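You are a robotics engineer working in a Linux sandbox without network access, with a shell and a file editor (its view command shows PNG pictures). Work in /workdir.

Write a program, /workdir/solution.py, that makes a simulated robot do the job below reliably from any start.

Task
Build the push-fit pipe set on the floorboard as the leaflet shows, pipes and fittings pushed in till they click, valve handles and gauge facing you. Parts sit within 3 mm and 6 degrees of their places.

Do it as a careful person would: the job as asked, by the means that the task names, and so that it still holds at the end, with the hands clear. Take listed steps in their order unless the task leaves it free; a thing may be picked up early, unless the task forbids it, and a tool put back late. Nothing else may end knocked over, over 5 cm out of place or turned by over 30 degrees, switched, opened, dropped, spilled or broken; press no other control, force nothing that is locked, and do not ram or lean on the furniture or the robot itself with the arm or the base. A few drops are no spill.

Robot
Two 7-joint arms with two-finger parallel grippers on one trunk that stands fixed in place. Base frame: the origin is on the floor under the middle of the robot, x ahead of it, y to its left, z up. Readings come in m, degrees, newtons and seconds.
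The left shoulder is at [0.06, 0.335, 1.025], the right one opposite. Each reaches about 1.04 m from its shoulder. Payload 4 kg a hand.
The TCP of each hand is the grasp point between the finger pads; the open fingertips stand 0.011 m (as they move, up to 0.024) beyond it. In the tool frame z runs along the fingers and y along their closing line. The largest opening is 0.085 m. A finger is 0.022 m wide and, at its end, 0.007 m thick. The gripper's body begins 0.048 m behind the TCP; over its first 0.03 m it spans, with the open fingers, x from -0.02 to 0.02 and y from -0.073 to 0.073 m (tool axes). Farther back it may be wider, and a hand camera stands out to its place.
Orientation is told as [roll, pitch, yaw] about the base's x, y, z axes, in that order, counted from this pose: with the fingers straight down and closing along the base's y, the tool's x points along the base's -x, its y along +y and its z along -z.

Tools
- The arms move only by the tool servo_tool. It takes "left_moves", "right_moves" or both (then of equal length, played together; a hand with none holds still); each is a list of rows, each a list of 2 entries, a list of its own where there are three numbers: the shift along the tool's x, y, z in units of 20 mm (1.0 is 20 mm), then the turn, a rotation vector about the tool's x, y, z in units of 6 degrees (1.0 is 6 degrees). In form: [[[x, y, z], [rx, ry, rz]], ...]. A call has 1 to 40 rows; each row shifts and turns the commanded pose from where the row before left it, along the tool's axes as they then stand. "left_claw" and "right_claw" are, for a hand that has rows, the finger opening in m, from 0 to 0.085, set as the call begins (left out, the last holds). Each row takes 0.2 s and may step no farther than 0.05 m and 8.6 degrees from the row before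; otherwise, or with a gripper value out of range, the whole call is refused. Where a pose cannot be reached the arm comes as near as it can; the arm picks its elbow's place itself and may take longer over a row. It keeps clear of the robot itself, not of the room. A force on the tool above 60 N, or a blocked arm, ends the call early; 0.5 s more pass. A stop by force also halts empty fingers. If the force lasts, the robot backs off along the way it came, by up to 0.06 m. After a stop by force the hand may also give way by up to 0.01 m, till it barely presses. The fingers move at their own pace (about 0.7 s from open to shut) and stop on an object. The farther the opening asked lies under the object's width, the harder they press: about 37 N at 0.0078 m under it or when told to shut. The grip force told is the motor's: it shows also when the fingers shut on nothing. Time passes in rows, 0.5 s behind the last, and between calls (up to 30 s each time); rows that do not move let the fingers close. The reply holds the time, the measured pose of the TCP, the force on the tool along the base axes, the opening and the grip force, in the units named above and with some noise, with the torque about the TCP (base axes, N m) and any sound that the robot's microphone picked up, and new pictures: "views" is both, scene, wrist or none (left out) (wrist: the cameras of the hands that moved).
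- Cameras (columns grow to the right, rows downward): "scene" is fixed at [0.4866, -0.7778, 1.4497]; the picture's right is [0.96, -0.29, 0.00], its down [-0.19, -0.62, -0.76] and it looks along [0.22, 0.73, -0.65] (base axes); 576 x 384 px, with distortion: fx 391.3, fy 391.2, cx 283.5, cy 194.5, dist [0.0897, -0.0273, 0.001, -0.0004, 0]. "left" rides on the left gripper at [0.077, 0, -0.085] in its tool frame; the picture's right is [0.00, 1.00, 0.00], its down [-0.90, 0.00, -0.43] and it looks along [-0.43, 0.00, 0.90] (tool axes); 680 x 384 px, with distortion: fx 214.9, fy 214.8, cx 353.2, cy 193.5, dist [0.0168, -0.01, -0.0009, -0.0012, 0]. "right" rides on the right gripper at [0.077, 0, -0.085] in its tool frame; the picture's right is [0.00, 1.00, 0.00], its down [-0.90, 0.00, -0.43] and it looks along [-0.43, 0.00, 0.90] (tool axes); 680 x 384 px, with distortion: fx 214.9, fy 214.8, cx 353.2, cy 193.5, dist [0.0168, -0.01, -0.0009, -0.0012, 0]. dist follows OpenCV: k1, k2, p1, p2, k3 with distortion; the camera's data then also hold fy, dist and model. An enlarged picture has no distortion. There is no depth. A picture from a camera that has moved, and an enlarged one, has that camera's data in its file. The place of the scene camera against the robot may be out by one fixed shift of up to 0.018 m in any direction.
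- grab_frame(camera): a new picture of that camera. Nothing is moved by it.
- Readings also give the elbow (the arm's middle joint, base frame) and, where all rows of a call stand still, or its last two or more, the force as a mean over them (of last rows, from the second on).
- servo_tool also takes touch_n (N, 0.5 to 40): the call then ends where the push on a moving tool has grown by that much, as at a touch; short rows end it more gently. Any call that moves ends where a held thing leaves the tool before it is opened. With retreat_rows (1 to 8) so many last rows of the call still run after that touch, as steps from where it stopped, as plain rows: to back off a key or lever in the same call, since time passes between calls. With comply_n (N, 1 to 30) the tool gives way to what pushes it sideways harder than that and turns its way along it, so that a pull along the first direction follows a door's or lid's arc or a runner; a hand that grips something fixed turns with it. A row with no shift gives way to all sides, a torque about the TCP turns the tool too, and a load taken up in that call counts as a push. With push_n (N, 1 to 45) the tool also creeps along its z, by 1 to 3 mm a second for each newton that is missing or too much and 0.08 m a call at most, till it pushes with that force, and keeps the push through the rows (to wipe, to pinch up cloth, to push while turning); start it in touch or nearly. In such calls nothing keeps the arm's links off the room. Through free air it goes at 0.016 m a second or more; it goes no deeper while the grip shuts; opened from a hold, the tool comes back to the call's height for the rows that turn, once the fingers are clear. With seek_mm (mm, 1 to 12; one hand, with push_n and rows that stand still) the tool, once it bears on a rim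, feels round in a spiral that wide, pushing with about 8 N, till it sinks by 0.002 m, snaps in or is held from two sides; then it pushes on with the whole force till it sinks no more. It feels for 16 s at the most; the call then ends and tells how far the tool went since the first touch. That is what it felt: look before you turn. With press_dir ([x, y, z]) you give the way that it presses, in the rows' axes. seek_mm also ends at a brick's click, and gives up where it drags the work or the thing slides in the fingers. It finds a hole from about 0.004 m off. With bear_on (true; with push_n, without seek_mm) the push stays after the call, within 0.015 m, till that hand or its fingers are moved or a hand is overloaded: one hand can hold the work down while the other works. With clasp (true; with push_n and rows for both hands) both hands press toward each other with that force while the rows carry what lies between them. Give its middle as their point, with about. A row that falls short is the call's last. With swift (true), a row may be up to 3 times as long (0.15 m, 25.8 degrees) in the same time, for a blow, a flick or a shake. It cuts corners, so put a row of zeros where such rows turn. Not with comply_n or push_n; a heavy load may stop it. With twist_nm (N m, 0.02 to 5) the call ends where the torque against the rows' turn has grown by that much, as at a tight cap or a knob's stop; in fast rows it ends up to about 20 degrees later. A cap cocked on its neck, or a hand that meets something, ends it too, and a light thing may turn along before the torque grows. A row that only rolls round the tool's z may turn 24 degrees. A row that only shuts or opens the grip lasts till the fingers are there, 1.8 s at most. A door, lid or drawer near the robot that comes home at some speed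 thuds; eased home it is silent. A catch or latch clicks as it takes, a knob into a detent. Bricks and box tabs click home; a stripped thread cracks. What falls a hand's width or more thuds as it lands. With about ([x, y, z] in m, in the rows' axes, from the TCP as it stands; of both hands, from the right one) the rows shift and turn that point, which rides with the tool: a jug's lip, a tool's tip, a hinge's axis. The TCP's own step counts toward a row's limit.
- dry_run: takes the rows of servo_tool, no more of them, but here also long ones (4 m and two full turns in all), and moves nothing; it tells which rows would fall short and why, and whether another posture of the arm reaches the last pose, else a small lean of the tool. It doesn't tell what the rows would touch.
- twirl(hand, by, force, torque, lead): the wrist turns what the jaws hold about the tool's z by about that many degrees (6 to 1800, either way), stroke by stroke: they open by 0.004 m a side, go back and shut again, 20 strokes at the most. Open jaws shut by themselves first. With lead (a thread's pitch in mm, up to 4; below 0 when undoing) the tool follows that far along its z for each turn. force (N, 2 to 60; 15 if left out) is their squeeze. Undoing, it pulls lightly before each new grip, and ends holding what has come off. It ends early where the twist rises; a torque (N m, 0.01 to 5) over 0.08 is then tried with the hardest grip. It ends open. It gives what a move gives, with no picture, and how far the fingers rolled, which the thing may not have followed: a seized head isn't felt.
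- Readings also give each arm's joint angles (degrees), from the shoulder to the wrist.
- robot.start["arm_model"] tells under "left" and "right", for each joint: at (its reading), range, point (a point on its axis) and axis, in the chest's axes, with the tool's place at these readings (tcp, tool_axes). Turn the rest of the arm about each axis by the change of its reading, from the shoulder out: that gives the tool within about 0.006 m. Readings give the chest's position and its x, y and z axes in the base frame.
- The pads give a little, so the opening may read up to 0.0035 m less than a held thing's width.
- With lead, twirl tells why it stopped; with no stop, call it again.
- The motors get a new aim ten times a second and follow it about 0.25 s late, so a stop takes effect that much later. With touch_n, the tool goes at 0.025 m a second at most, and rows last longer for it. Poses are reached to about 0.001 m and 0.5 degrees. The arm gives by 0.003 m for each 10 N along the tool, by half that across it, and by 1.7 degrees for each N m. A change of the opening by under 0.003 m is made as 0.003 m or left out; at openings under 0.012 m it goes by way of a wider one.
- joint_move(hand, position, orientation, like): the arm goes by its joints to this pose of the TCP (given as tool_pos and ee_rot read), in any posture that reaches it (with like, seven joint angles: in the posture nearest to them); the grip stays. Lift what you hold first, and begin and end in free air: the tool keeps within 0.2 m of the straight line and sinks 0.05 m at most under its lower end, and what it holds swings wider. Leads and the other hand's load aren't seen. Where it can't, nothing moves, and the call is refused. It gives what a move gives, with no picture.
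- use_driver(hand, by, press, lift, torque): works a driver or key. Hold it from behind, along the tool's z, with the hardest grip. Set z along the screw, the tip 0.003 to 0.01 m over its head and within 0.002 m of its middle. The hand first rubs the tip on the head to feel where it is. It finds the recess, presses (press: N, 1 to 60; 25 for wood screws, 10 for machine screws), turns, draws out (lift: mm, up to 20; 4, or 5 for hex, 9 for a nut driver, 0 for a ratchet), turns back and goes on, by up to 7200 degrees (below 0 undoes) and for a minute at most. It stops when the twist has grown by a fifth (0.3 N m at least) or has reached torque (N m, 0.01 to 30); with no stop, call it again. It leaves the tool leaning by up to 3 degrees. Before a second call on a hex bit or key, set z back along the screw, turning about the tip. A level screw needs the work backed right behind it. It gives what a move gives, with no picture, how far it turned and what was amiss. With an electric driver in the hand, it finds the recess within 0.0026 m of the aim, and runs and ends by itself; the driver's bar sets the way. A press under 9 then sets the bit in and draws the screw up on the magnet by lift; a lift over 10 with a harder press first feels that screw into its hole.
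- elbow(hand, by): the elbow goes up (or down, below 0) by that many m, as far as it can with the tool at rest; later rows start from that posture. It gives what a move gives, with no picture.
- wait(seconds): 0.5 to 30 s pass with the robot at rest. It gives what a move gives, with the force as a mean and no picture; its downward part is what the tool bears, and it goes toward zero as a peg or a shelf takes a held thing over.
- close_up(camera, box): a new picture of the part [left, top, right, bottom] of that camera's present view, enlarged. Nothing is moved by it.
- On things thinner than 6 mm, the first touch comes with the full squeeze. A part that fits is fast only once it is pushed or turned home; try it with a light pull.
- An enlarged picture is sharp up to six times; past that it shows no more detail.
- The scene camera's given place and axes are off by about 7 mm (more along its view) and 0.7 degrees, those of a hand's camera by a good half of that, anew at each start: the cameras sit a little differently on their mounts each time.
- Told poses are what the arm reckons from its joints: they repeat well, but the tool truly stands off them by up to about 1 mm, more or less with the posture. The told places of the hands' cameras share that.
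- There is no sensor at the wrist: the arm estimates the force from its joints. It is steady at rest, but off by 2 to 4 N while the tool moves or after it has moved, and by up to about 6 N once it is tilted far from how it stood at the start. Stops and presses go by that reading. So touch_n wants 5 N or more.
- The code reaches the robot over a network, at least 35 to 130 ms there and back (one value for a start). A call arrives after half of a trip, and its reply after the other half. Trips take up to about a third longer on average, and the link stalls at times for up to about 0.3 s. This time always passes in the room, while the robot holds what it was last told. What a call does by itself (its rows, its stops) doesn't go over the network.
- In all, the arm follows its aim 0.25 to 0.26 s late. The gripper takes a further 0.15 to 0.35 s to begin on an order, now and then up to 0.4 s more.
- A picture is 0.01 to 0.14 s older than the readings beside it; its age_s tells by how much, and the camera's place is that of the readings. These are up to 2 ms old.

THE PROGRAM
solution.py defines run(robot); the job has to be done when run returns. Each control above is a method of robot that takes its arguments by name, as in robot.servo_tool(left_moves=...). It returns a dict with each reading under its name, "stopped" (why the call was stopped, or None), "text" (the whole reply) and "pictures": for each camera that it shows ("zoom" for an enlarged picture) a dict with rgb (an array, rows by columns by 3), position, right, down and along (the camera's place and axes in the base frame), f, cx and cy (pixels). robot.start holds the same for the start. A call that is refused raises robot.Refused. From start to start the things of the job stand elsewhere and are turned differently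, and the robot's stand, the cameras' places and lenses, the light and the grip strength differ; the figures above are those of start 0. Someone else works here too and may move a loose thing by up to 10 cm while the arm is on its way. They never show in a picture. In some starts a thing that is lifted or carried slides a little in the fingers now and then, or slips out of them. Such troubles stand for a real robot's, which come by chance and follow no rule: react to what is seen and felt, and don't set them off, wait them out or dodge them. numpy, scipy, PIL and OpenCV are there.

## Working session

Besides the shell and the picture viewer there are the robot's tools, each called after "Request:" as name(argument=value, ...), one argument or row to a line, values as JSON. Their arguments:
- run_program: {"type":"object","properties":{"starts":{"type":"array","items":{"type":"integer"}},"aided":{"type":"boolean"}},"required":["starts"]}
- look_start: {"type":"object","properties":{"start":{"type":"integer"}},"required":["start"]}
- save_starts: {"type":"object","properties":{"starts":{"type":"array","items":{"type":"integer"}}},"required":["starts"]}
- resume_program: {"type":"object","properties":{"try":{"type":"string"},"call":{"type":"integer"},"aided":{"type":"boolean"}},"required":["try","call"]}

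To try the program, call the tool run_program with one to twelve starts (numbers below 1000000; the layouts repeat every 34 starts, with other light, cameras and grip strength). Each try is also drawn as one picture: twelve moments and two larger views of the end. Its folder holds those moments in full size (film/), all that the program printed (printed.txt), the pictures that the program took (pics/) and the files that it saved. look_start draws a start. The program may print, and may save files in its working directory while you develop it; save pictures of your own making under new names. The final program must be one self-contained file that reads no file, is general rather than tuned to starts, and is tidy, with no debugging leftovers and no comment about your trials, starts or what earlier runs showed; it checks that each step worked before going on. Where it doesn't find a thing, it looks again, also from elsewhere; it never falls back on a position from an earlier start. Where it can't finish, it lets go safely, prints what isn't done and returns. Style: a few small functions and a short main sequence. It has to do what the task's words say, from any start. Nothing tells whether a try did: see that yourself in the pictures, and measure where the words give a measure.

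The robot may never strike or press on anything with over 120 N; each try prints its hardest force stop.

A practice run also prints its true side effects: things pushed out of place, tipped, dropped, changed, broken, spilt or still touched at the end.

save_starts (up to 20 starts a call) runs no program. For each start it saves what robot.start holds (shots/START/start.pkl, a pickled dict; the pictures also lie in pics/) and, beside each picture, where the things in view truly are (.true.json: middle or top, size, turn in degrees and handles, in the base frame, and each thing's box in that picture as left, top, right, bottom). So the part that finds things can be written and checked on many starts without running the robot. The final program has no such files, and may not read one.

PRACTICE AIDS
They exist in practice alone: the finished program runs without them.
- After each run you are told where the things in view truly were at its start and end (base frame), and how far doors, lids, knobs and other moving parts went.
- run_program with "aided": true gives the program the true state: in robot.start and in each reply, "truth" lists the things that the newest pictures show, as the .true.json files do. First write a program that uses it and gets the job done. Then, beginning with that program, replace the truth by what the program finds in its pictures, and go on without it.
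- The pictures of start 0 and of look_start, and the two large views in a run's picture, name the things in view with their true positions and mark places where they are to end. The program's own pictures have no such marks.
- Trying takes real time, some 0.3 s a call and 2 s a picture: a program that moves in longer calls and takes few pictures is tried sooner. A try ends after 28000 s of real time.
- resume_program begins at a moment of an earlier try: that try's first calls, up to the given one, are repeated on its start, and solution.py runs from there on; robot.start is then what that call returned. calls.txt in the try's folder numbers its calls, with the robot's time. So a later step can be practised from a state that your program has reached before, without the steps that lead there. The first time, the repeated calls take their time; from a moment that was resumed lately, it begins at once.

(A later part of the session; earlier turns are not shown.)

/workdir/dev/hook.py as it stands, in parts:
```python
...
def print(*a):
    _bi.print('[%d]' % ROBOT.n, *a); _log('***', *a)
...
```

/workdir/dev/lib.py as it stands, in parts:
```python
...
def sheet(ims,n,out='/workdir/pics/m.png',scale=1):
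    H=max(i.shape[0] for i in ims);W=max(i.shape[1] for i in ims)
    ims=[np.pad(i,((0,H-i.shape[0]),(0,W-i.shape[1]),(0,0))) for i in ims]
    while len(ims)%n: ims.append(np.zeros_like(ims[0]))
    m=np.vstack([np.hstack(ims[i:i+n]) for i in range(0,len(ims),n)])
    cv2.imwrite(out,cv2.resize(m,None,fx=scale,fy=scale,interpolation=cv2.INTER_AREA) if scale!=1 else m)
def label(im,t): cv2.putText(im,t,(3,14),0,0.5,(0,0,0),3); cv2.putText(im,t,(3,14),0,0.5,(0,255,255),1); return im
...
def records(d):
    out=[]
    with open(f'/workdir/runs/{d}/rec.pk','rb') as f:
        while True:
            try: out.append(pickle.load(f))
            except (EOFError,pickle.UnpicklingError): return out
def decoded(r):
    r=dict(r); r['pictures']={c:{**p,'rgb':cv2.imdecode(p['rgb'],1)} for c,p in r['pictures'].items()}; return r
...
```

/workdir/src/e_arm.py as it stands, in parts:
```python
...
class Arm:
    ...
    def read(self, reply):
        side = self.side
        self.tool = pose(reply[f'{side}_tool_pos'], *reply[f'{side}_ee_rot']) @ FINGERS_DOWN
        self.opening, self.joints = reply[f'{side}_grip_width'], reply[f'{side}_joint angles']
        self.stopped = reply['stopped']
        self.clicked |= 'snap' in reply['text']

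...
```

```bash
cd /workdir && cat src/g_plan.py src/h_work.py
```

```text
# ---------------------------------------------------------------- choosing a grasp

LEANS = 25, 35, 45, 15, 55, 5
HEADINGS = sorted(range(-90, 91, 15), key=abs)
SWEEP = 0.06  # how far the fingers go when they push a part along

Plan = namedtuple('Plan', 'cost arm T grasp aim', defaults=[None] * 4)


def cheapest(plans, extra, best=Plan(np.inf)):
    """The plan that costs least, with an extra cost that is reckoned only where it may matter."""
    for plan in sorted(plans, key=lambda plan: plan.cost):
        if plan.cost < best.cost:
            best = min(best, plan._replace(cost=plan.cost + extra(plan)), key=lambda plan: plan.cost)
    return best


def over(value, limit=0):
    return max(0, value - limit)


def strain(arm, tool):
    """Grows where the arm, coming down to this pose, is stretched, folded or twisted."""
    lean, yaw, roll = stance(tool)
    wrist = apply(tool, (0, 0, -0.31)) - arm.shoulder
    far = max(norm(wrist), norm(wrist + UP * 0.1))
    reach = over(far, 0.69) + 8 * over(far, 0.73) + over(0.3, norm(wrist))
    balks = sum(norm(T[:2, 3] - tool[:2, 3]) < 0.1 and angle_between(T, tool) < 20
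                for T in arm.balked)
    return (reach / 0.004 + abs(yaw) / 30 + over(abs(yaw), 105) + abs(roll) / 8
            + 5 * (over(lean, 70.5) + over(-40.5, lean)) + over(0, lean) / 15 + 4 * balks)


def cramp(bench, points, tool, opening, margin):
    """Grows where the hand, coming down to this pose, gets near the bench or the points."""
    lowest = apply(tool, hand_points(opening))[:, 2].min()
    points = points[(points[:, 2] > lowest) & (norm(points - tool[:3, 3], axis=1) < 0.33)]
    room = min(clearance(shifted(tool, UP * up), opening, points) for up in (0, 0.01, 0.02, 0.04))
    return (over(margin, room) + 4 * over(0.002, room) + 5 * over(bench.top + 0.001, lowest)) / MM


def seating(bench, arm, step, grasp):
    """The best of the poses that the part may have in its seat, when it is held by this grasp."""
    kind, points = step.kind, bench.build.skin
    poses = [bench.board @ step.seat @ pose(yaw=yaw) for yaw in HEADINGS[:1 if kind.faces else 7]]
    return cheapest((Plan(strain(arm, T @ grasp), arm, T, grasp) for T in poses), lambda plan:
                    cramp(bench, points, shifted(plan.T, UP * kind.drop) @ grasp, kind.gape, 0.004))


def spins(T):
    """Turns round a part's axis, beginning with one at which the pads close level."""
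    return heading(T[2, :3] + (0.01, 0, 0)) + np.arange(0, 360, 15)


def direct_plans(bench, step, thing):
    """The ways to take a standing part such that it can be fitted as it is held."""
    kind = thing.kind
    yaws = (0, -30, 30) if kind in VALVES else (0,)
    for arm, lean, grip, yaw in product(bench.arms, LEANS, kind.grips, yaws):
        tool = leaning((0, 0, 0), lean)
        corner = apply(tool, (-0.011, 0, fingertip(kind.width)))
        grasp = pose(yaw=yaw) @ shifted(tool, ((lean - 40) / 5 * MM, 0, grip) - corner)
        cost = (0.4 * LEANS.index(lean) + 1.5 * (grip > kind.grips[0])
                + 5 * abs(arm.shoulder[1] - thing.T[1, 3]) + seating(bench, arm, step, grasp).cost)
        for spin in [0] if kind.faces else spins(thing.T):
            T = thing.T @ pose(yaw=spin)
            yield Plan(cost + strain(arm, T @ grasp), arm, T, grasp, 'fit')


def resting_poses(kind, grasp):
    """The turns in which a part so held may be put down, each with the work that it leaves."""
    square = pose(yaw=-90 - heading(grasp[:3, 1]))
    for tip, yaw in product(range(-70, 71, 10) if kind in COLLARS else (0, -90, 90), HEADINGS):
        R = pose(yaw=yaw) @ pose(pitch=tip) @ square
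        if kind in COLLARS:
            yield abs(tip) / 10, R
        elif tip:
            yield 10 + abs(heading(-R[:3, 2])) / 10, R
        else:
            yield kind.faces * over(abs(heading(R[:3, 0])), 30) / 10, R


def rescue_plans(bench, thing):
    """The ways to take a part of any tilt, in order to put it down better."""
    kind, T = thing.kind, thing.T
    holds = [kind.model.pivot, kind.middle, 2 * kind.middle - kind.model.pivot]
    for spin, lean in product((0, 180) if kind is LOOP else spins(T), range(-180, 180, 10)):
        turn = pose(yaw=spin) @ leaning((0, 0, 0), lean)
        if (np.abs(stance(T @ turn) - (15, 0, 0)) > (55, 105, 25)).any():
            continue
        pad = np.array([0, 0, fingertip(kind.width) - 0.012])
        to_corner = np.array([-0.011 * np.sign((T @ turn)[2, 0]), 0, 0.012])
        for arm in bench.arms:
            spot = apply(bench.board, (-0.1, 0.25 * arm.outward, -0.03))
            left = min(work + strain(arm, shifted(R @ turn, spot))
                       for work, R in resting_poses(kind, turn))
            left += 5 * abs(arm.shoulder[1] - T[1, 3])
            for (i, hold), share in product(enumerate(holds[:1 if kind is LOOP else 3]),
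                                            (0, 0.4, 0.6, 0.75)):
                grasp = shifted(turn, hold - apply(turn, pad + share * to_corner))
                yield Plan(8 + left + i + 4 * share + strain(arm, T @ grasp), arm, T, grasp, 'right')


def sweep_plans(bench, points, thing, reluctance):
    """The ways to push a part along, with the shut fingers set behind it, at T, facing it."""
    axis = apply(thing.T, np.outer((0, 1, 2), thing.kind.middle))
    for course in range(0, 360, 15):
        T = pose(middle_of(thing), yaw=course)
        x, y, z = apply(inv(T), skin_of(thing)).T
        T = T @ pose((x[np.abs(y) < 0.015].min() - 0.016, 0, 0.6 * z.min()))
        path = np.vstack([axis + share * SWEEP * T[:3, 0] for share in (0.2, 0.5, 0.9)])[:, :2]
        gaps = norm(path[:, None] - points[:, :2], axis=2).min(1)
        beyond = np.maximum(np.abs(path - bench.board[:2, 3] + (0.05, 0)) - (0.09, 0.5), 0)
        cost = reluctance + np.mean(0.3 / (gaps + 0.005) + beyond.sum(1) / 0.002)
        for arm, lean, yaw in product(bench.arms, range(-30, 61, 15), HEADINGS):
            tool = leaning((0, 0, 0), lean, yaw)
            tool = shifted(tool, T[:3, 3] - apply(tool, (0, 0, fingertip(0))) + UP * abs(lean) / 7e3)
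            yield Plan(cost + strain(arm, tool) + abs(lean) / 30, arm, T, inv(T) @ tool, 'sweep')


def gape(kind, plan):
    """How wide the fingers are set for this plan."""
    return {'fit': kind.gape, 'right': kind.gape - 0.008, 'sweep': 0}[plan.aim]


def plan_for(bench, step, thing, reluctance):
    """Whether the thing is best taken to be fitted or to be righted, or swept free, and how."""
    def extra(plan):
        tool, opening = plan.T @ plan.grasp, gape(thing.kind, plan)
        if plan.aim != 'sweep':
            return cramp(bench, points, tool, opening, 0.007)
        tools = [shifted(tool, share * SWEEP * plan.T[:3, 0]) for share in (0, 0.5, 1)]
        return (cramp(bench, skin_of(thing), tool, opening, 0.002)
                + max(cramp(bench, others, T, opening, 0.004) for T in tools))

    points, others = bench.obstacles(), bench.obstacles(but=thing)
    best = cheapest(direct_plans(bench, step, thing) if tilt(thing.T) < 30 else [], extra)
    if best.cost > 15:
        best = cheapest(rescue_plans(bench, thing), extra, best)
    if best.aim != 'fit' and best.cost > reluctance:
        best = cheapest(sweep_plans(bench, others, thing, reluctance), extra, best)
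    return best


def resting_place(bench, arm):
    """The pose, on a free spot of the bench, in which the held part is best put down."""
    kind, grasp, points, plans = arm.held.kind, inv(arm.held.T), bench.obstacles(), []
    spots = apply(bench.board, [(x, y * arm.outward, 0.001 - BOARD_HEIGHT)
                                for x in (-0.11, -0.07, -0.02) for y in np.arange(0, 0.5, 0.06)])
    crowding = [over(0.06 + kind.size / 2, norm(points[:, :2] - spot[:2], axis=1).min()) / 0.003
                for spot in spots]
    for work, R in resting_poses(kind, grasp):
        foot = apply(R, kind.model.skin)[:, 2].min()
        fall = over(foot, apply(R @ grasp, hand_points(kind.width))[:, 2].min() - 0.002)
        for spot, crowd in zip(spots, crowding):
            T = shifted(R, spot - apply(R, kind.middle) * (1, 1, 0) + UP * (fall - foot))
            plans.append(Plan(work + crowd + fall / MM + strain(arm, T @ grasp), arm, T, grasp))
    return cheapest(plans, lambda plan: cramp(bench, points, plan.T @ grasp, kind.gape, 0.015)).T


# ---------------------------------------------------------------- handling a part

def headroom(kind, T, tool):
    """How far the hand must rise for its fingertips to be well over the part at the pose T."""
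    return (apply(T, kind.model.skin)[:, 2].max() + 0.015
            - apply(tool, hand_points(kind.width))[:, 2].min())


def measure(arm, kind, model, T):
    """The match of a part that should be at the pose T, right under the hand."""
    view = arm.look(apply(T, model.pivot), 0.12 if kind is LOOP else 0.075)
    guesses, give = [shifted(T, UP * up * MM) for up in (0, -4, 4, 8, 12)], at_rest(kind, 3)
    return wiggle([view], model, locate(view, model, guesses, 0.005, give), give, T)


def pick(bench, kind, plan):
    """Takes a last look at the part, closes the fingers on it and lifts it."""
    _, arm, T, grasp, _ = plan
    above = UP * headroom(kind, T, T @ grasp)
    bench.travel(arm, shifted(T @ grasp, above), claw=gape(kind, plan))
    score, T = measure(arm, kind, kind.model.but(low=kind.sunk * (tilt(T) < 30)), T)
    if score < 0.45:
        arm.balk(plan.T @ grasp, f'does not see the {kind.name} where it was')
    arm.move(shifted(T @ grasp, above))
    if arm.feel(T @ grasp) > 0.004:
        arm.balk(T @ grasp, f'met something on its way to the {kind.name}')
    arm.set_fingers(0)
    if not -0.007 < arm.opening - kind.width < 0.004:
        arm.set_fingers(max(gape(kind, plan), arm.opening + 0.004))
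        arm.balk(T @ grasp, f'missed the {kind.name}')
    bench.forget(Thing(kind, T, score))
    held = inv(arm.tool) @ T
    arm.held = Thing(kind, shifted(held, apply(held, kind.model.pivot) * (0, -1, 0)), score)
    out = T[:3, 2] if tilt(T) < 35 else UP
    arm.move(shifted(arm.tool, out * (kind.sunk + 0.01)), step=0.007)


def sweep(bench, thing, plan):
    """Pushes a part that the fingers cannot get round out into the open."""
    _, arm, T, grasp, _ = plan
    above = UP * headroom(thing.kind, thing.T, T @ grasp)
    bench.travel(arm, shifted(T @ grasp, above), claw=0)
    bench.forget(thing)
    arm.parted = apply(T, (SWEEP, 0, 0))
    if arm.feel(T @ grasp) > 0.006:
        arm.balk(T @ grasp, f'met something on its way behind the {thing.kind.name}')
    arm.feel(shifted(arm.tool, SWEEP * T[:3, 0]))
    arm.move(shifted(arm.tool, above - 0.005 * T[:3, 0]), step=0.02)


def inspect(arm):
    """Measures how the part sits in the fingers, where it may have slid."""
    kind, T = arm.held.kind, arm.part
    pivot, give = apply(T, kind.model.pivot), (3, 0.3, 2, *kind.play)
    view = arm.look(pivot, 0.1 if kind is LOOP else 0.025 + kind.width)
    guesses = [shifted(turned(T, arm.tool[:3, 1] * np.radians(tip), pivot), UP * up * MM)
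               for tip in (0, -7, 7, -14, 14) for up in (0, -4, -8, -12, 4)]
    score, T = wiggle([view], kind.model, locate(view, kind.model, guesses, 0.005, give), give, T)
    if score < 0.35:
        arm.balk(arm.tool, f'does not see the {kind.name} clearly in its fingers')
    arm.held = Thing(kind, inv(arm.tool) @ T, score)


def let_go(arm, kind, T):
    """Opens the fingers and draws the hand up, clear of the part at the pose T."""
    arm.set_fingers(kind.gape - 0.003)
    arm.rise(headroom(kind, T, arm.tool))


def set_down(bench, arm):
    """Puts the held part on the bench, as nearly upright as the hand can bring it."""
    kind, T = arm.held.kind, resting_place(bench, arm)
    bench.travel(arm, shifted(T, UP * 0.025) @ inv(arm.held.T))
    with tolerated():
        inspect(arm)
    arm.move(shifted(T, UP * 0.012) @ inv(arm.held.T))
    arm.feel(shifted(T, UP * -0.004) @ inv(arm.held.T))
    let_go(arm, kind, T)


# ---------------------------------------------------------------- fitting a part

def aim(bench, arm, step, seat):
    """The seat's pose, set right by a look at the mouth that the part is to enter."""
    wide = step.kind is LOOP or step.host is BOARD
    view = arm.look(apply(seat, UP * step.depth), 0.1 if wide else 0.06)
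    score, T = locate(view, step.host, [bench.board], 0.004, (3, 3, 0.3, 0.01, 0.01, 0.05))
    if score < 0.4:
        arm.balk(arm.tool, f'does not see the place for the {step.kind.name} clearly')
    return T @ inv(bench.board) @ seat


def square_up(arm, seat):
    """Turns a valve that rests on its pipe to face front, since the click will lock it."""
    for _ in range(3):
        inspect(arm)
        askew = turn_between(arm.part, seat)[2]
        if abs(askew) < np.radians(1.5):
            return
        arm.move(turned(arm.tool, UP * askew, seat[:3, 3]))


def enter(arm, step, seat):
    """Brings the held part over the mouth, down into it and home."""
    def tool(height):
        return seat @ pose(UP * height) @ inv(arm.held.T)

    kind = step.kind
    arm.move(tool(step.depth + 0.015))
    inspect(arm)
    arm.move(tool(step.depth + 0.004), step=0.006)
    short = arm.feel(tool(kind.drop - 0.003 * kind.clicks))
    if short > step.depth - kind.drop - 0.006:
        arm.balk(arm.tool, f'did not get the {kind.name} in')
    if kind in VALVES and not arm.clicked:
        square_up(arm, seat)
    if kind.clicks:
        arm.press(26, 32, 40)
    elif short > 0.003:
        arm.press(8)


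def press_on(bench, arm, kind, T):
    """Pushes a part that stands too high with the tips of the half-shut fingers."""
    opening, tool = 0.55 * kind.width, leaning((0, 0, 0), 30)
    corner = apply(tool, (-0.008, 0, fingertip(opening)))
    tool = shifted(tool, apply(T, UP * kind.height) - corner)
    bench.travel(arm, shifted(tool, UP * 0.015), claw=opening)
    arm.feel(shifted(tool, UP * -0.008))
    arm.press(*((26, 32, 40) if kind.clicks else (10,)))
    arm.move(shifted(arm.tool, UP * 0.035), claw=kind.gape)


def settle(bench, arm, step, seat):
    """Makes sure that the part, now let go, is home."""
    kind = step.kind
    model = kind.model.but(covers=step.host.solids_at(inv(step.seat)))
    for slack in (0.003, 0.004, 0.005):
        score, T = measure(arm, kind, model, seat)
        if arm.clicked or (score > 0.45 and not kind.clicks and T[2, 3] < seat[2, 3] + slack):
            return
        if score > 0.45:
            press_on(bench, arm, kind, T)
        else:
            arm.move(shifted(arm.tool, (-0.01, 0, 0.015)))
    raise Trouble(f'the {kind.name} is not home')


def place(bench, arm, step):
    """Fits the held part in its seat and lets go of it."""
    seat = seating(bench, arm, step, inv(arm.held.T)).T
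    bench.travel(arm, seat @ pose((-0.045, 0, step.depth + 0.02)) @ inv(arm.held.T))
    inspect(arm)
    seat, arm.clicked = aim(bench, arm, step, seat), False
    try:
        enter(arm, step, seat)
    except Trouble as trouble:
        if arm.held and not arm.clicked:
            raise
        print(trouble)
    let_go(arm, step.kind, seat)
    settle(bench, arm, step, seat)
    bench.built.append(Thing(step.kind, bench.board @ step.seat, 1))
    arm.parted = None


# ---------------------------------------------------------------- the job

def build(bench, step):
    """Does one step of the leaflet, and tries again where something goes wrong."""
    tries, misses = 0, 0
    for arm in bench.arms:
        arm.balked = []
    for attempt in range(15):
        arm = next((arm for arm in bench.arms if arm.held), None)
        if attempt:
            bench.upset.add(step.kind)
        with tolerated():
            if not arm:
                thing = next(bench.search(step.kind, apply(bench.board, step.seat[:3, 3])), None)
                if not thing:
                    break
                plan = plan_for(bench, step, thing, reluctance=25 - 10 * misses)
                if plan.aim == 'sweep':
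                    misses = min(misses, 1) - 1
                    sweep(bench, thing, plan)
                    continue
                arm, tries, misses = plan.arm, 3 * (plan.aim == 'fit'), misses + 1
                pick(bench, step.kind, plan)
                misses = 0
            elif arm.wound_up:
                bench.park(arm)
            tries -= 1
            if tries >= 0:
                place(bench, arm, step)
                return
            set_down(bench, arm)
    raise Trouble(f'the {step.kind.name} could not be fitted')


def withdraw(bench):
    """Puts down what a hand still holds and takes both hands away from the work."""
    for arm in bench.arms:
        with tolerated():
            if arm.held:
                set_down(bench, arm)
        with tolerated():
            bench.park(arm)


def run(robot):
    arms, steps, bench = [Arm(robot, side) for side in ('left', 'right')], leaflet(), None
    with tolerated():
        for arm in arms:
            arm.wake()
        bench = Bench(arms, steps)
        for step in steps:
            build(bench, step)
    if bench:
        withdraw(bench)
    missing = [step.kind.name for step in steps[len(bench.built) if bench else 0:]]
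    print('not fitted: ' + ', '.join(missing) if missing else 'the pipe set is built')
```

```bash
cd /workdir && cat dev/hook.py dev/drop2.py dev/resume.py dev/t20.py; tail -60 runs/030_start52/log.txt
```

```text
# ================================================================ development hook
import pickle as _pk, time as _tm, sys as _sys, builtins as _bi
np.set_printoptions(precision=3, suppress=True, linewidth=170)
class _Rec:
    def __init__(s, robot):
        s._r, s.start, s.Refused, s.n, s.last = robot, robot.start, robot.Refused, 0, robot.start
        s.f = open('rec.pk', 'wb'); s.put('start', {}, robot.start)
    def put(s, name, k, r):
        r = dict(r)
        r['pictures'] = {c: {**p, 'rgb': cv2.imencode('.png', p['rgb'])[1]} for c, p in r.get('pictures', {}).items()}
        _pk.dump((name, k, r), s.f); s.f.flush()
    def __getattr__(s, name):
        def call(**k):
            r = getattr(s._r, name)(**k); s.n += 1; s.put(name, k, r); s.last = r
            return r
        return call
_LOG = None
def _log(*a):
    _bi.print('%4d' % ROBOT.n, *a, file=_LOG, flush=True)
def print(*a):
    _bi.print('[%d]' % ROBOT.n, *a); _log('***', *a)
def _d(A, B, pivot=(0, 0, 0)):
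    D = inv(A) @ B
    return 'd%s r%s' % (np.round((apply(D, pivot) - pivot) * 1000, 1), np.round(np.degrees(Rotation.from_matrix(D[:3, :3]).as_rotvec()), 1))
_FITS = []
def _st(T): return 'l%.0f y%.0f r%.0f' % tuple(stance(T))
def _tr(kind, p):
    names = {'thin collar': 'thin pipe collar', 'wide collar': 'wide pipe collar', 'thin insert': 'thin pipe insert', 'wide insert': 'wide pipe insert', 'stop end': 'push-fit stop end',
             'red valve': 'red service valve', 'blue valve': 'blue service valve', 'gauge loop': 'copper test loop'}
    c = [t for t in ROBOT.last.get('truth') or [] if t['name'] == names.get(kind.name, kind.name)]
    if not c: return ''
    t = min(c, key=lambda t: norm(np.array(t['centre']) - p))
    return 'TRUE off %s tilt %.0f yaw %.0f' % (np.round((p - t['centre']) * 1000), t.get('tilt', 0), t['yaw'])
def _wrap():
    g = globals()
    def wrap(owner, name, text):
        f = owner[name] if isinstance(owner, dict) else getattr(owner, name)
        def w(*a, **k):
            t0 = _tm.process_time(); r = f(*a, **k); t = text(r, *a, **k); dt = _tm.process_time() - t0
            if t: _log(t + (' (%.0fs)' % dt if dt > 3 else ''))
            return r
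        owner.__setitem__(name, w) if isinstance(owner, dict) else setattr(owner, name, w)
    def keep(who, view, model, T0, m):
        if 'KEEP' in g: _FITS.append((ROBOT.n, who, ROBOT.last, view, model, T0, m))
        return '   %-8s %.2f %s' % (who, m.score, _d(T0, m.T, model.pivot))
    def who(): return _sys._getframe(3).f_code.co_name
    def who2():
        f = _sys._getframe(3)
        while f.f_code.co_name in ('measure', 'w'): f = f.f_back
        return f.f_code.co_name
    wrap(g, 'locate', lambda r, view, model, guesses, *a: keep('aim', view, model, guesses[0], r) if who() == 'aim' else '')
    wrap(g, 'wiggle', lambda r, views, model, m, give, near: keep(who2(), views[0], model, near, r))
    wrap(g, 'examine', lambda r, views, kind, p: keep('examine', views[1], kind.model, r.T, Match(r.score, r.T))[:16] + ' %s seed %s at %s tilt %.0f %s' % (
        kind.name, np.round(p * 1000), np.round(middle_of(r) * 1000), tilt(r.T), _tr(kind, middle_of(r))))
    F = lambda arm: 'F%s' % np.array(ROBOT.last[arm.side + '_ft_force'])
    Z = lambda arm: 'foot%s' % np.round(arm.part[:3, 3] * 1000, 1) if arm.held else ''
    wrap(Arm, 'feel', lambda r, arm, goal, **k: '   feel short %.1f %s %s %s' % (r * 1000, 'touch' if arm.stopped else '', F(arm), Z(arm)))
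    wrap(Arm, 'press', lambda r, arm, *f, **k: '   press clicks %d %s %s %s' % (arm.clicked, F(arm), Z(arm), arm.stopped or ''))
    wrap(Arm, 'set_fingers', lambda r, arm, o: '   fingers %.1f' % (arm.opening * 1000))
    wrap(Arm, 'unwind', lambda r, arm: '   unwind %s' % np.round(arm.joints))
    wrap(g, 'camera_mount', lambda r, *a: 'mount %.2f %s' % (r.score, _d(NOMINAL_MOUNT, r.T)))
    wrap(g, 'plan_for', lambda r, bench, step, thing, *a, **k: '%s at %s score %.2f tilt %.0f: %s %s cost %.1f %s' % (
        thing.kind.name, np.round(middle_of(thing) * 1000), thing.score, tilt(thing.T), r.arm.side, {'fit': 'direct', 'right': 'RESCUE', 'sweep': 'SWEEP %.0f' % heading(r.T[:3, 0])}[r.aim], r.cost, _st(r.T @ r.grasp)))
    wrap(g, 'resting_place', lambda r, bench, arm: '   set down at %s tilt %.0f %s' % (np.round(r[:3, 3] * 1000), tilt(r), _st(r @ inv(arm.held.T))))
_wrap()
_run = run
def run(robot):
    global ROBOT, _LOG
    _LOG = open('log.txt', 'w')
    ROBOT = _Rec(robot); t0 = _tm.process_time()
    try: _run(ROBOT)
    finally: print('cpu %.0f s' % (_tm.process_time() - t0))


# forced drops: each first pick from step FIRST on is dropped with chance P
import random as _random
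_P, _FIRST = 0.55, (0, 0, 4, 8, 12)
def _run(robot):
    rnd = _random.Random(int(abs(robot.start['left_tool_pos'][0] * 1e4 + robot.start['right_tool_pos'][1] * 1e5)))
    first = rnd.choice(_FIRST); state = {'left': None}
    move = Arm.move
    def mv(arm, goal, step=0.035, **how):
        if arm.held and state['left'] is not None:
            rows = rows_between(arm.tool, goal, step); t = len(rows) * 0.2 + 0.9
            if t > state['left']:
                n = int(np.clip(state['left'] / 0.2, 1, len(rows))); state['left'] = None
                arm.servo(rows[:n]); kind = arm.held.kind
                arm.held = None; arm.parted = arm.tool[:3, 3]
                arm.servo([STILL] * 2, claw=min(WIDEST, kind.width + 0.02))
                _log('DROP', kind.name, np.round(arm.tool[:3, 3], 3))
                raise Trouble(f'forced drop of the {kind.name}')
            state['left'] -= t
        move(arm, goal, step, **how)
    Arm.move = mv
    feel = Arm.feel
    def fl(arm, goal):
        if arm.held and arm.held.kind is VALVES[0] and _sys._getframe(1).f_code.co_name == 'enter':
            goal = turned(goal, UP * np.radians(7), arm.part[:3, 3]); arm.move(turned(arm.tool, UP * np.radians(7), arm.part[:3, 3]))
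        return feel(arm, goal)
    Arm.feel = fl
    arms, steps = [Arm(robot, side) for side in ('left', 'right')], leaflet()
    for arm in arms:
        arm.wake()
    bench = Bench(arms, steps)
    for i, step in enumerate(steps):
        state['left'] = rnd.uniform(1.0, 4.5) if i >= first and rnd.random() < _P else None
        try:
            build(bench, step)
        except Trouble as t:
            print('FAILED', t); withdraw(bench)
            if step.kind in PIPES or step.kind in VALVES: break
            bench.built.append(Thing(step.kind, bench.board @ step.seat, 1))
    withdraw(bench)


# resume: the first BUILT steps are taken as done, and steps up to LAST are built
def _run(robot):
    robot.start['pictures'] = {s: robot.grab_frame(camera=s)['pictures'][s] for s in ('left', 'right')}
    arms, steps = [Arm(robot, side) for side in ('left', 'right')], leaflet()
    for arm in arms:
        arm.rise(max(0.002, 1.02 - arm.tool[2, 3]))
    for arm in arms:
        arm.wake()
    tour = Bench.tour
    def first(s, offset):
        s.built = [Thing(st.kind, s.board @ st.seat, 1) for st in steps[:BUILT]]
        Bench.tour = tour
        return tour(s, offset)
    Bench.tour = first
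    bench = Bench(arms, steps)
    bench.racks = [Block(*b) for b in (((624,179,740),(716,286,756)),((757,207,740),(853,334,768)),((806,-392,740),(843,-268,760)))]
    for arm in arms:
        arm.screens = [(bench.board, BOARD.solids[1].core)] + [(np.eye(4), rack.core) for rack in bench.racks]
    if 'PARTED' in globals(): arms[0].parted = np.array(PARTED)
    bench.upset.add(steps[BUILT].kind)
    for step in steps[BUILT:LAST + 1]:
        build(bench, step)
    withdraw(bench)
"""plans for hemmed-in parts"""
exec(open('/workdir/dev/replay.py').read())
class ROBOT: n=0; last={}
_LOG=open("/dev/null","w")
def case(start,n,kind,mid,head,tl=90):
    b=true_bench(start); b.built=[Thing(s.kind,b.board@s.seat,1) for s in b.steps[:n]]
    for t in b.built:
        b.loose.remove(next(x for x in b.loose if x.kind is t.kind))
    b.loose.remove(next(x for x in b.loose if x.kind is kind))
    R=pose(yaw=head,pitch=tl); th=Thing(kind,shifted(R,np.array(mid)*MM-apply(R,kind.middle)),0.8); b.loose.append(th)
    t0=time.process_time(); p=plan_for(b,b.steps[n],th,25); tool=p.T@p.grasp
    print(kind.name,mid,head,p.aim,'%.1f'%p.cost,p.arm.side,_st(tool),'course %.0f'%heading(p.T[:3,0]),'room %.1f'%(1000*clearance(tool,gape(kind,p),b.obstacles())),'%.0fs'%(time.process_time()-t0))
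if __name__=='__main__':
    print([(np.round(r.low*1000),np.round(r.high*1000)) for r in true_bench(11).racks])
    case(11,10,INSERTS[1],(739,197,750),-22,85); case(13,10,INSERTS[1],(733,258,749),-10,85); case(3,9,INSERTS[1],(778,186,750),6,84)
    case(13,10,INSERTS[1],(735,258,749),90,85); case(13,10,INSERTS[1],(746,258,749),90,85)
    case(13,14,VALVES[0],(899,-259,757),0); case(13,14,VALVES[0],(851,-228,757),76); case(13,14,VALVES[0],(780,-30,757),90)
    case(13,0,PIPES[0],(735,258,747.5),90); case(13,0,PIPES[0],(749,258,747.5),90); case(13,1,PIPES[1],(645,0,751),90); case(13,1,PIPES[1],(868,250,751),90)
    case(13,4,COLLARS[0],(735,258,745.5),0,180)
 609    examine  0.81 red valve seed [ 883. -254.  746.] at [ 881. -266.  758.] tilt 90 TRUE off [5. 4. 3.] tilt 90 yaw 41 (6s)
 609 red valve at [ 881. -266.  758.] score 0.81 tilt 90: right RESCUE cost 81.0 l40 y-49 r-14
 613    pick     0.84 d[-0.3 -0.4  0.3] r[-0.  -0.  -0.3]
 615    feel short 12.4 touch F[-0.9  1.3  1.5] 
 615 *** the right hand met something on its way to the red valve
 627    examine  0.77 red valve seed [ 883. -258.  753.] at [ 881. -265.  758.] tilt 90 TRUE off [5. 5. 3.] tilt 90 yaw 41 (6s)
 627 red valve at [ 881. -265.  758.] score 0.77 tilt 90: right RESCUE cost 85.1 l40 y-49 r-14 (5s)
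 631    pick     0.81 d[-0.5 -0.6 -0.2] r[-0.  -0.  -1.4]
 633    feel short 12.5 touch F[-1.2  0.2  0.5] 
 633 *** the right hand met something on its way to the red valve
 645    examine  0.79 red valve seed [ 883. -254.  746.] at [ 881. -266.  759.] tilt 90 TRUE off [5. 4. 4.] tilt 90 yaw 41 (6s)
 645 red valve at [ 881. -266.  759.] score 0.79 tilt 90: right RESCUE cost 88.7 l40 y-49 r-14 (10s)
 649    pick     0.83 d[-0.1 -1.1 -0.2] r[-0.  -0.  -0.2]
 651    feel short 7.2 touch F[1.5 3.  2.3] 
 651 *** the right hand met something on its way to the red valve
 663    examine  0.78 red valve seed [ 883. -258.  753.] at [ 882. -266.  758.] tilt 90 TRUE off [6. 4. 3.] tilt 90 yaw 40 (6s)
 663 red valve at [ 882. -266.  758.] score 0.78 tilt 90: right RESCUE cost 94.4 l40 y-50 r-14 (14s)
 667    pick     0.82 d[-0.6 -0.2 -0.3] r[-0.  -0.  -0.2]
 669    feel short 12.4 touch F[-2.6 -0.7  1.9] 
 669 *** the right hand met something on its way to the red valve
 681    examine  0.79 red valve seed [ 883. -254.  746.] at [ 881. -266.  758.] tilt 90 TRUE off [5. 4. 3.] tilt 90 yaw 40 (6s)
 681 red valve at [ 881. -266.  758.] score 0.79 tilt 90: right RESCUE cost 96.7 l40 y-50 r-14 (20s)
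 685    pick     0.80 d[-0.1 -0.4 -0.2] r[-0.  -0.  -0.8]
 687    feel short 12.1 touch F[-0.9  0.4  1.7] 
 687 *** the right hand met something on its way to the red valve
 699    examine  0.81 red valve seed [ 883. -254.  746.] at [ 881. -266.  758.] tilt 90 TRUE off [5. 4. 3.] tilt 90 yaw 40 (6s)
 699 red valve at [ 881. -266.  758.] score 0.81 tilt 90: right SWEEP -90 cost 91.5 l45 y-30 r0 (21s)
 703    feel short 0.9  F[-1.1 -1.  -0.2] 
 704    feel short 39.0 touch F[-1.8  0.6  0.7] 
 715    examine  0.79 red valve seed [ 883. -270.  746.] at [ 882. -278.  759.] tilt 90 TRUE off [5. 4. 4.] tilt 90 yaw 40 (6s)
 715 red valve at [ 882. -278.  759.] score 0.79 tilt 90: right RESCUE cost 103.7 l40 y-50 r-14 (6s)
 719    pick     0.82 d[-0.  -0.5  0. ] r[-0.  -0.   0.6]
 721    feel short 11.9 touch F[-0.8  0.8  2.5] 
 721 *** the right hand met something on its way to the red valve
 733    examine  0.78 red valve seed [ 883. -266.  746.] at [ 882. -278.  757.] tilt 90 TRUE off [5. 4. 2.] tilt 90 yaw 40 (6s)
 733 red valve at [ 882. -278.  757.] score 0.78 tilt 90: right RESCUE cost 112.4 l40 y-50 r-14 (11s)
 737    pick     0.84 d[-0.2  0.1 -0.1] r[-0.  0.  0.]
 739    feel short 12.1 touch F[2.1 0.9 1.5] 
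 739 *** the right hand met something on its way to the red valve
 751    examine  0.77 red valve seed [ 883. -266.  746.] at [ 882. -278.  758.] tilt 90 TRUE off [5. 4. 3.] tilt 90 yaw 40 (6s)
 751 red valve at [ 882. -278.  758.] score 0.77 tilt 90: right RESCUE cost 115.3 l40 y-50 r-14 (16s)
 755    pick     0.80 d[-0.4 -0.1 -0.2] r[-0.  -0.  -1.3]
 757    feel short 11.6 touch F[ 0.5  0.9 -0.8] 
 757 *** the right hand met something on its way to the red valve
 769    examine  0.77 red valve seed [ 883. -270.  753.] at [ 882. -278.  758.] tilt 90 TRUE off [5. 4. 3.] tilt 90 yaw 40 (6s)
 769 red valve at [ 882. -278.  758.] score 0.77 tilt 90: right RESCUE cost 100.7 l20 y-50 r-14 (15s)
 771 *** the right hand does not reach [ 0.86 -0.26  1.05]
 781    examine  0.78 red valve seed [ 883. -266.  746.] at [ 882. -278.  759.] tilt 90 TRUE off [5. 4. 4.] tilt 90 yaw 40 (6s)
 781 red valve at [ 882. -278.  759.] score 0.78 tilt 90: right RESCUE cost 113.0 l40 y-50 r-14 (19s)
 785    pick     0.84 d[-0.8 -1.3  0.4] r[-0.  -0.  -0.4]
 787    feel short 9.9 touch F[2.4 0.1 1. ] 
 787 *** the right hand met something on its way to the red valve
 799    examine  0.80 red valve seed [ 883. -266.  746.] at [ 882. -278.  758.] tilt 90 TRUE off [5. 4. 3.] tilt 90 yaw 40 (6s)
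 799 red valve at [ 882. -278.  758.] score 0.80 tilt 90: right RESCUE cost 119.4 l10 y-50 r-14 (22s)
 801 *** the right hand does not reach [ 0.87 -0.27  1.05]
 811    examine  0.80 red valve seed [ 883. -270.  753.] at [ 882. -278.  758.] tilt 90 TRUE off [5. 4. 3.] tilt 90 yaw 40 (7s)
 811 red valve at [ 882. -278.  758.] score 0.80 tilt 90: right RESCUE cost 115.1 l20 y-50 r-14 (24s)
 813 *** the right hand does not reach [ 0.86 -0.27  1.05]
 813 *** FAILED the red valve could not be fitted
 814 *** cpu 404 s
```

```bash
cd /workdir && cat dev/lib.py; ls runs/030_start52 runs/030_start52/film | head -40; ls pics | head; ls shots | head -50
```

```text
import glob,pickle,sys,time,json
for f in sorted(glob.glob(__import__('os').environ.get('SRC','/workdir/src')+'/*.py')): exec(compile(open(f).read(),f,'exec'))
np.set_printoptions(precision=3,suppress=True,linewidth=170)
def ld(f): return pickle.load(open(f,'rb'))
def TT(p,R): T=np.eye(4); T[:3,:3]=R; T[:3,3]=p; return T
def draw(pic,view,model,T,col=(0,255,0),im=None):
    im=pic['rgb'][:384,:680,::-1].copy() if im is None else im
    px,n=view.trace(view.outline(model,T),T)
    for u in px: cv2.circle(im,tuple(np.round(u*8).astype(int)),8,col,-1,cv2.LINE_AA,3)
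    return im
def sheet(ims,n,out='/workdir/pics/m.png',scale=1):
    H=max(i.shape[0] for i in ims);W=max(i.shape[1] for i in ims)
    ims=[np.pad(i,((0,H-i.shape[0]),(0,W-i.shape[1]),(0,0))) for i in ims]
    while len(ims)%n: ims.append(np.zeros_like(ims[0]))
    m=np.vstack([np.hstack(ims[i:i+n]) for i in range(0,len(ims),n)])
    cv2.imwrite(out,cv2.resize(m,None,fx=scale,fy=scale,interpolation=cv2.INTER_AREA) if scale!=1 else m)
def label(im,t): cv2.putText(im,t,(3,14),0,0.5,(0,0,0),3); cv2.putText(im,t,(3,14),0,0.5,(0,255,255),1); return im
def show(T): return 'at %s rpy %s'%(np.round(T[:3,3]*1000,2),np.round(Rotation.from_matrix(T[:3,:3]).as_euler('xyz',degrees=True),2))
def records(d):
    out=[]
    with open(f'/workdir/runs/{d}/rec.pk','rb') as f:
        while True:
            try: out.append(pickle.load(f))
            except (EOFError,pickle.UnpicklingError): return out
def decoded(r):
    r=dict(r); r['pictures']={c:{**p,'rgb':cv2.imdecode(p['rgb'],1)} for c,p in r['pictures'].items()}; return r
def tru(r,name):
    return [(t['centre'],t['yaw'],t.get('tilt'),t['foot_top_z']) for t in (r.get('truth') or []) if name in t['name']]
runs/030_start52:
calls.txt
film
film.png
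log.txt
pics
printed.txt
rec.pk
solution.py

runs/030_start52/film:
00_0s.png
01_47s.png
02_108s.png
03_156s.png
04_246s.png
05_349s.png
06_535s.png
07_738s.png
08_915s.png
09_1088s.png
10_1350s.png
11_1531s.png
a.png
m.png
m2.png
0
1
10
11
12
13
14
15
16
17
18
19
2
3
4
5
6
7
8
9
```

```bash
cd /workdir && grep -n "DROP" runs/030_start52/log.txt; sed -n '/DROP red valve/,+30p' runs/030_start52/log.txt | head -50; ls runs/030_start52/pics | sed -n 1,5p; ls runs/030_start52/pics | wc -l; cat runs/030_start52/calls.txt | sed -n 575,620p | cut -c1-160
```

```text
57: 149 DROP thin collar [0.704 0.333 0.772]
95: 237 DROP thin collar [ 0.648 -0.221  0.909]
112: 277 DROP thin insert [0.638 0.196 0.865]
138: 338 DROP wide insert [0.694 0.197 0.849]
167: 403 DROP thin insert [0.633 0.267 0.829]
203: 490 DROP stop end [ 0.719 -0.265  0.927]
242: 583 DROP red valve [ 0.807 -0.2    0.967]
 583 DROP red valve [ 0.807 -0.2    0.967]
 583 *** forced drop of the red valve
 591    examine  0.82 red valve seed [ 883. -258.  746.] at [ 881. -266.  758.] tilt 90 TRUE off [5. 4. 3.] tilt 90 yaw 41 (6s)
 591 red valve at [ 881. -266.  758.] score 0.82 tilt 90: right RESCUE cost 77.0 l40 y-49 r-14
 595    pick     0.82 d[-0.7 -0.  -0.1] r[-0.  -0.   0.3]
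 597    feel short 11.5 touch F[1.  1.7 0. ] 
 597 *** the right hand met something on its way to the red valve
 609    examine  0.81 red valve seed [ 883. -254.  746.] at [ 881. -266.  758.] tilt 90 TRUE off [5. 4. 3.] tilt 90 yaw 41 (6s)
 609 red valve at [ 881. -266.  758.] score 0.81 tilt 90: right RESCUE cost 81.0 l40 y-49 r-14
 613    pick     0.84 d[-0.3 -0.4  0.3] r[-0.  -0.  -0.3]
 615    feel short 12.4 touch F[-0.9  1.3  1.5] 
 615 *** the right hand met something on its way to the red valve
 627    examine  0.77 red valve seed [ 883. -258.  753.] at [ 881. -265.  758.] tilt 90 TRUE off [5. 5. 3.] tilt 90 yaw 41 (6s)
 627 red valve at [ 881. -265.  758.] score 0.77 tilt 90: right RESCUE cost 85.1 l40 y-49 r-14 (5s)
 631    pick     0.81 d[-0.5 -0.6 -0.2] r[-0.  -0.  -1.4]
 633    feel short 12.5 touch F[-1.2  0.2  0.5] 
 633 *** the right hand met something on its way to the red valve
 645    examine  0.79 red valve seed [ 883. -254.  746.] at [ 881. -266.  759.] tilt 90 TRUE off [5. 4. 4.] tilt 90 yaw 41 (6s)
 645 red valve at [ 881. -266.  759.] score 0.79 tilt 90: right RESCUE cost 88.7 l40 y-49 r-14 (10s)
 649    pick     0.83 d[-0.1 -1.1 -0.2] r[-0.  -0.  -0.2]
 651    feel short 7.2 touch F[1.5 3.  2.3] 
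 651 *** the right hand met something on its way to the red valve
 663    examine  0.78 red valve seed [ 883. -258.  753.] at [ 882. -266.  758.] tilt 90 TRUE off [6. 4. 3.] tilt 90 yaw 40 (6s)
 663 red valve at [ 882. -266.  758.] score 0.78 tilt 90: right RESCUE cost 94.4 l40 y-50 r-14 (14s)
 667    pick     0.82 d[-0.6 -0.2 -0.3] r[-0.  -0.  -0.2]
 669    feel short 12.4 touch F[-2.6 -0.7  1.9] 
 669 *** the right hand met something on its way to the red valve
 681    examine  0.79 red valve seed [ 883. -254.  746.] at [ 881. -266.  758.] tilt 90 TRUE off [5. 4. 3.] tilt 90 yaw 40 (6s)
 681 red valve at [ 881. -266.  758.] score 0.79 tilt 90: right RESCUE cost 96.7 l40 y-50 r-14 (20s)
 685    pick     0.80 d[-0.1 -0.4 -0.2] r[-0.  -0.  -0.8]
 687    feel short 12.1 touch F[-0.9  0.4  1.7] 
000_left.json
000_left.png
000_right.json
000_right.png
000_scene.json
500
575 884.3 s servo_tool
576 884.4 s close_up
577 886.1 s servo_tool
578 888.5 s servo_tool
579 890.4 s servo_tool
580 891.8 s servo_tool
581 894.4 s servo_tool
582 895.4 s servo_tool
583 897.0 s servo_tool
584 898.6 s servo_tool
585 898.7 s close_up
586 900.5 s servo_tool
587 900.7 s close_up
588 902.6 s servo_tool
589 902.7 s close_up
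590 904.7 s servo_tool
591 904.8 s close_up
592 915.4 s servo_tool
593 918.0 s servo_tool
594 920.4 s servo_tool
595 920.5 s close_up
596 922.1 s servo_tool
597 924.7 s servo_tool
598 927.5 s servo_tool
599 930.5 s servo_tool
600 933.1 s servo_tool
601 933.2 s close_up
602 935.7 s servo_tool
603 935.8 s close_up
604 937.6 s servo_tool
605 937.8 s close_up
606 939.9 s servo_tool
607 940.0 s close_up
608 941.9 s servo_tool
609 942.0 s close_up
610 952.5 s servo_tool
611 955.0 s servo_tool
612 957.4 s servo_tool
613 957.5 s close_up
614 959.2 s servo_tool
615 961.9 s servo_tool
616 964.9 s servo_tool
617 967.9 s servo_tool
618 970.5 s servo_tool
619 970.6 s close_up
620 973.2 s servo_tool
```

View /workdir/runs/030_start52/film/11_1531s.png

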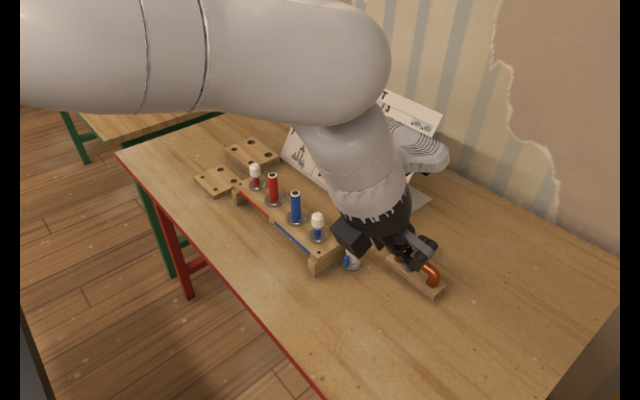

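```bash
cd /workdir && cat > /tmp/v.py <<'E'
exec(open('/workdir/dev/lib.py').read())
R=records('030_start52')
ims=[]
for n in (585,587,589,591,595,613):
    name,k,r=R[n]; r=decoded(r)
    if 'zoom' in r['pictures']:
        ims.append(label(r['pictures']['zoom']['rgb'][:,:,::-1].copy(),str(n)))
sheet(ims,2)
for t in R[591][2]['truth'] or []:
    print(t['name'],t['centre'],t['size'],t['yaw'],t.get('tilt'))
E
python3 /tmp/v.py
```

```text
thin pipe collar [0.705, 0.088, 0.803] [0.041, 0.041, 0.011] -121.0 0
thin pipe insert [0.705, -0.148, 0.84] [0.014, 0.014, 0.028] 3.0 0
wide pipe collar [0.704, 0.013, 0.803] [0.048, 0.048, 0.011] -96.0 0
wide pipe insert [0.705, 0.013, 0.864] [0.021, 0.021, 0.028] -72.0 0
wide pipe collar [0.705, -0.072, 0.803] [0.048, 0.048, 0.011] -72.0 0
wide pipe insert [0.705, -0.073, 0.864] [0.021, 0.021, 0.028] -83.0 0
thin pipe collar [0.705, -0.148, 0.803] [0.041, 0.041, 0.011] -78.0 0
thin pipe insert [0.705, 0.088, 0.84] [0.014, 0.014, 0.028] -97.0 0
thin red pipe [0.705, 0.088, 0.808] [0.015, 0.015, 0.088] -90.0 0
push-fit stop end [0.705, 0.088, 0.85] [0.028, 0.028, 0.031] -3.0 0
wide red pipe [0.705, 0.013, 0.82] [0.022, 0.022, 0.112] -90.0 0
red service valve [0.876, -0.27, 0.755] [0.035, 0.049, 0.072] 41.0 90
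wide blue pipe [0.705, -0.073, 0.82] [0.022, 0.022, 0.112] -90.0 0
blue service valve [0.737, -0.223, 0.776] [0.035, 0.049, 0.072] -77.0 0
thin blue pipe [0.705, -0.148, 0.808] [0.015, 0.015, 0.088] -103.0 0
push-fit stop end [0.705, -0.148, 0.85] [0.028, 0.028, 0.031] -120.0 0
```

View /workdir/pics/m.png

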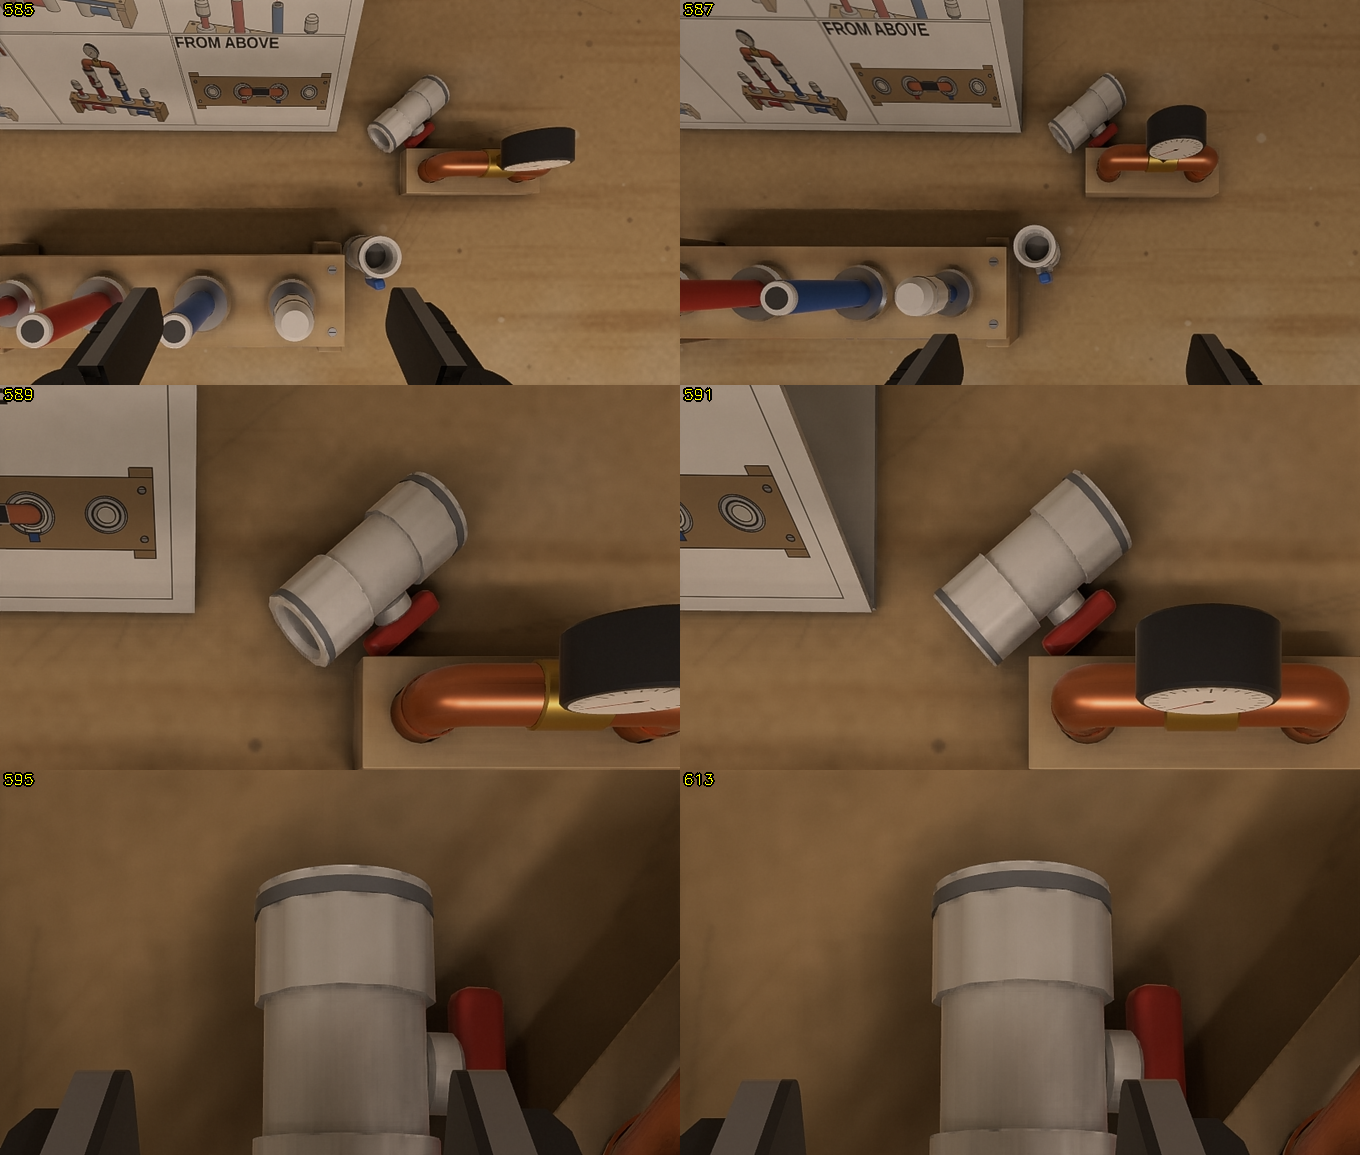

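```bash
cd /workdir && cp -r src dev/src_v3 && awk 'length>100 {print FILENAME":"FNR": "length": "$0}' src/*.py; cat src/*.py > /tmp/s.py; python3 -m pyflakes /tmp/s.py 2>&1 | head; cat dev/sub.py; python3 - <<'E'
import re,ast
s=open('/tmp/s.py').read()
t=ast.parse(s)
names=set()
for n in ast.walk(t):
    if isinstance(n,(ast.FunctionDef,ast.ClassDef)): names.add(n.name)
for n in t.body:
    if isinstance(n,ast.Assign):
        for x in ast.walk(n.targets[0]):
            if isinstance(x,ast.Name): names.add(x.id)
    if isinstance(n,(ast.Import,ast.ImportFrom)):
        for a in n.names: names.add(a.asname or a.name)
for n in sorted(names):
    c=len(re.findall(r'\b'+n+r'\b',s))
    if c<2: print(n,c)
attrs={n.attr for n in ast.walk(t) if isinstance(n,ast.Attribute) and isinstance(n.ctx,ast.Store)}
loads={n.attr for n in ast.walk(t) if isinstance(n,ast.Attribute) and isinstance(n.ctx,ast.Load)}
print(attrs-loads)
E
```

```text
src/b_models.py:54: 101:         self.lines += [circle(r * MM, z * MM) + np.r_[x, y, 0, 0, 0, 0] * MM for x, y, z, r in rings]
src/b_models.py:133: 101:     return np.degrees([np.arctan2(x[2], -z[2]), np.arctan2(y[0], -y[1]), np.arcsin(0.999999 * y[2])])
src/c_parts.py:10: 115:     The pads close on its width, from a wider gape, and reach down to one of the heights grips. In a rack, its foot
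src/d_vision.py:69: 102:         like = np.maximum(1 - norm(self.tones[..., 1:] - self.wood[1:] - hue, axis=-1) / norm(hue), 0)
src/d_vision.py:210: 101:     """The best match of the model within reach of any of these poses; the first is the likeliest."""
src/d_vision.py:232: 104:     score, T = fit(close, pads, locate(wide, pads, guesses, 0.014, give).T, give, tool, (4, 3, 2, 2, 2))
src/g_plan.py:16: 101:             best = min(best, plan._replace(cost=plan.cost + extra(plan)), key=lambda plan: plan.cost)
src/g_plan.py:103: 101:                 yield Plan(8 + left + i + 4 * share + strain(arm, T @ grasp), arm, T, grasp, 'right')
src/g_plan.py:119: 101:             tool = shifted(tool, T[:3, 3] - apply(tool, (0, 0, fingertip(0))) + UP * abs(lean) / 7e3)
python3.13: No module named pyflakes
def sub(f,a,b,n=1):
    f='/workdir/'+f; s=open(f).read(); assert s.count(a)>=1,(f,a); open(f,'w').write(s.replace(a,b) if n==0 else s.replace(a,b,n))
run 1
set()
```

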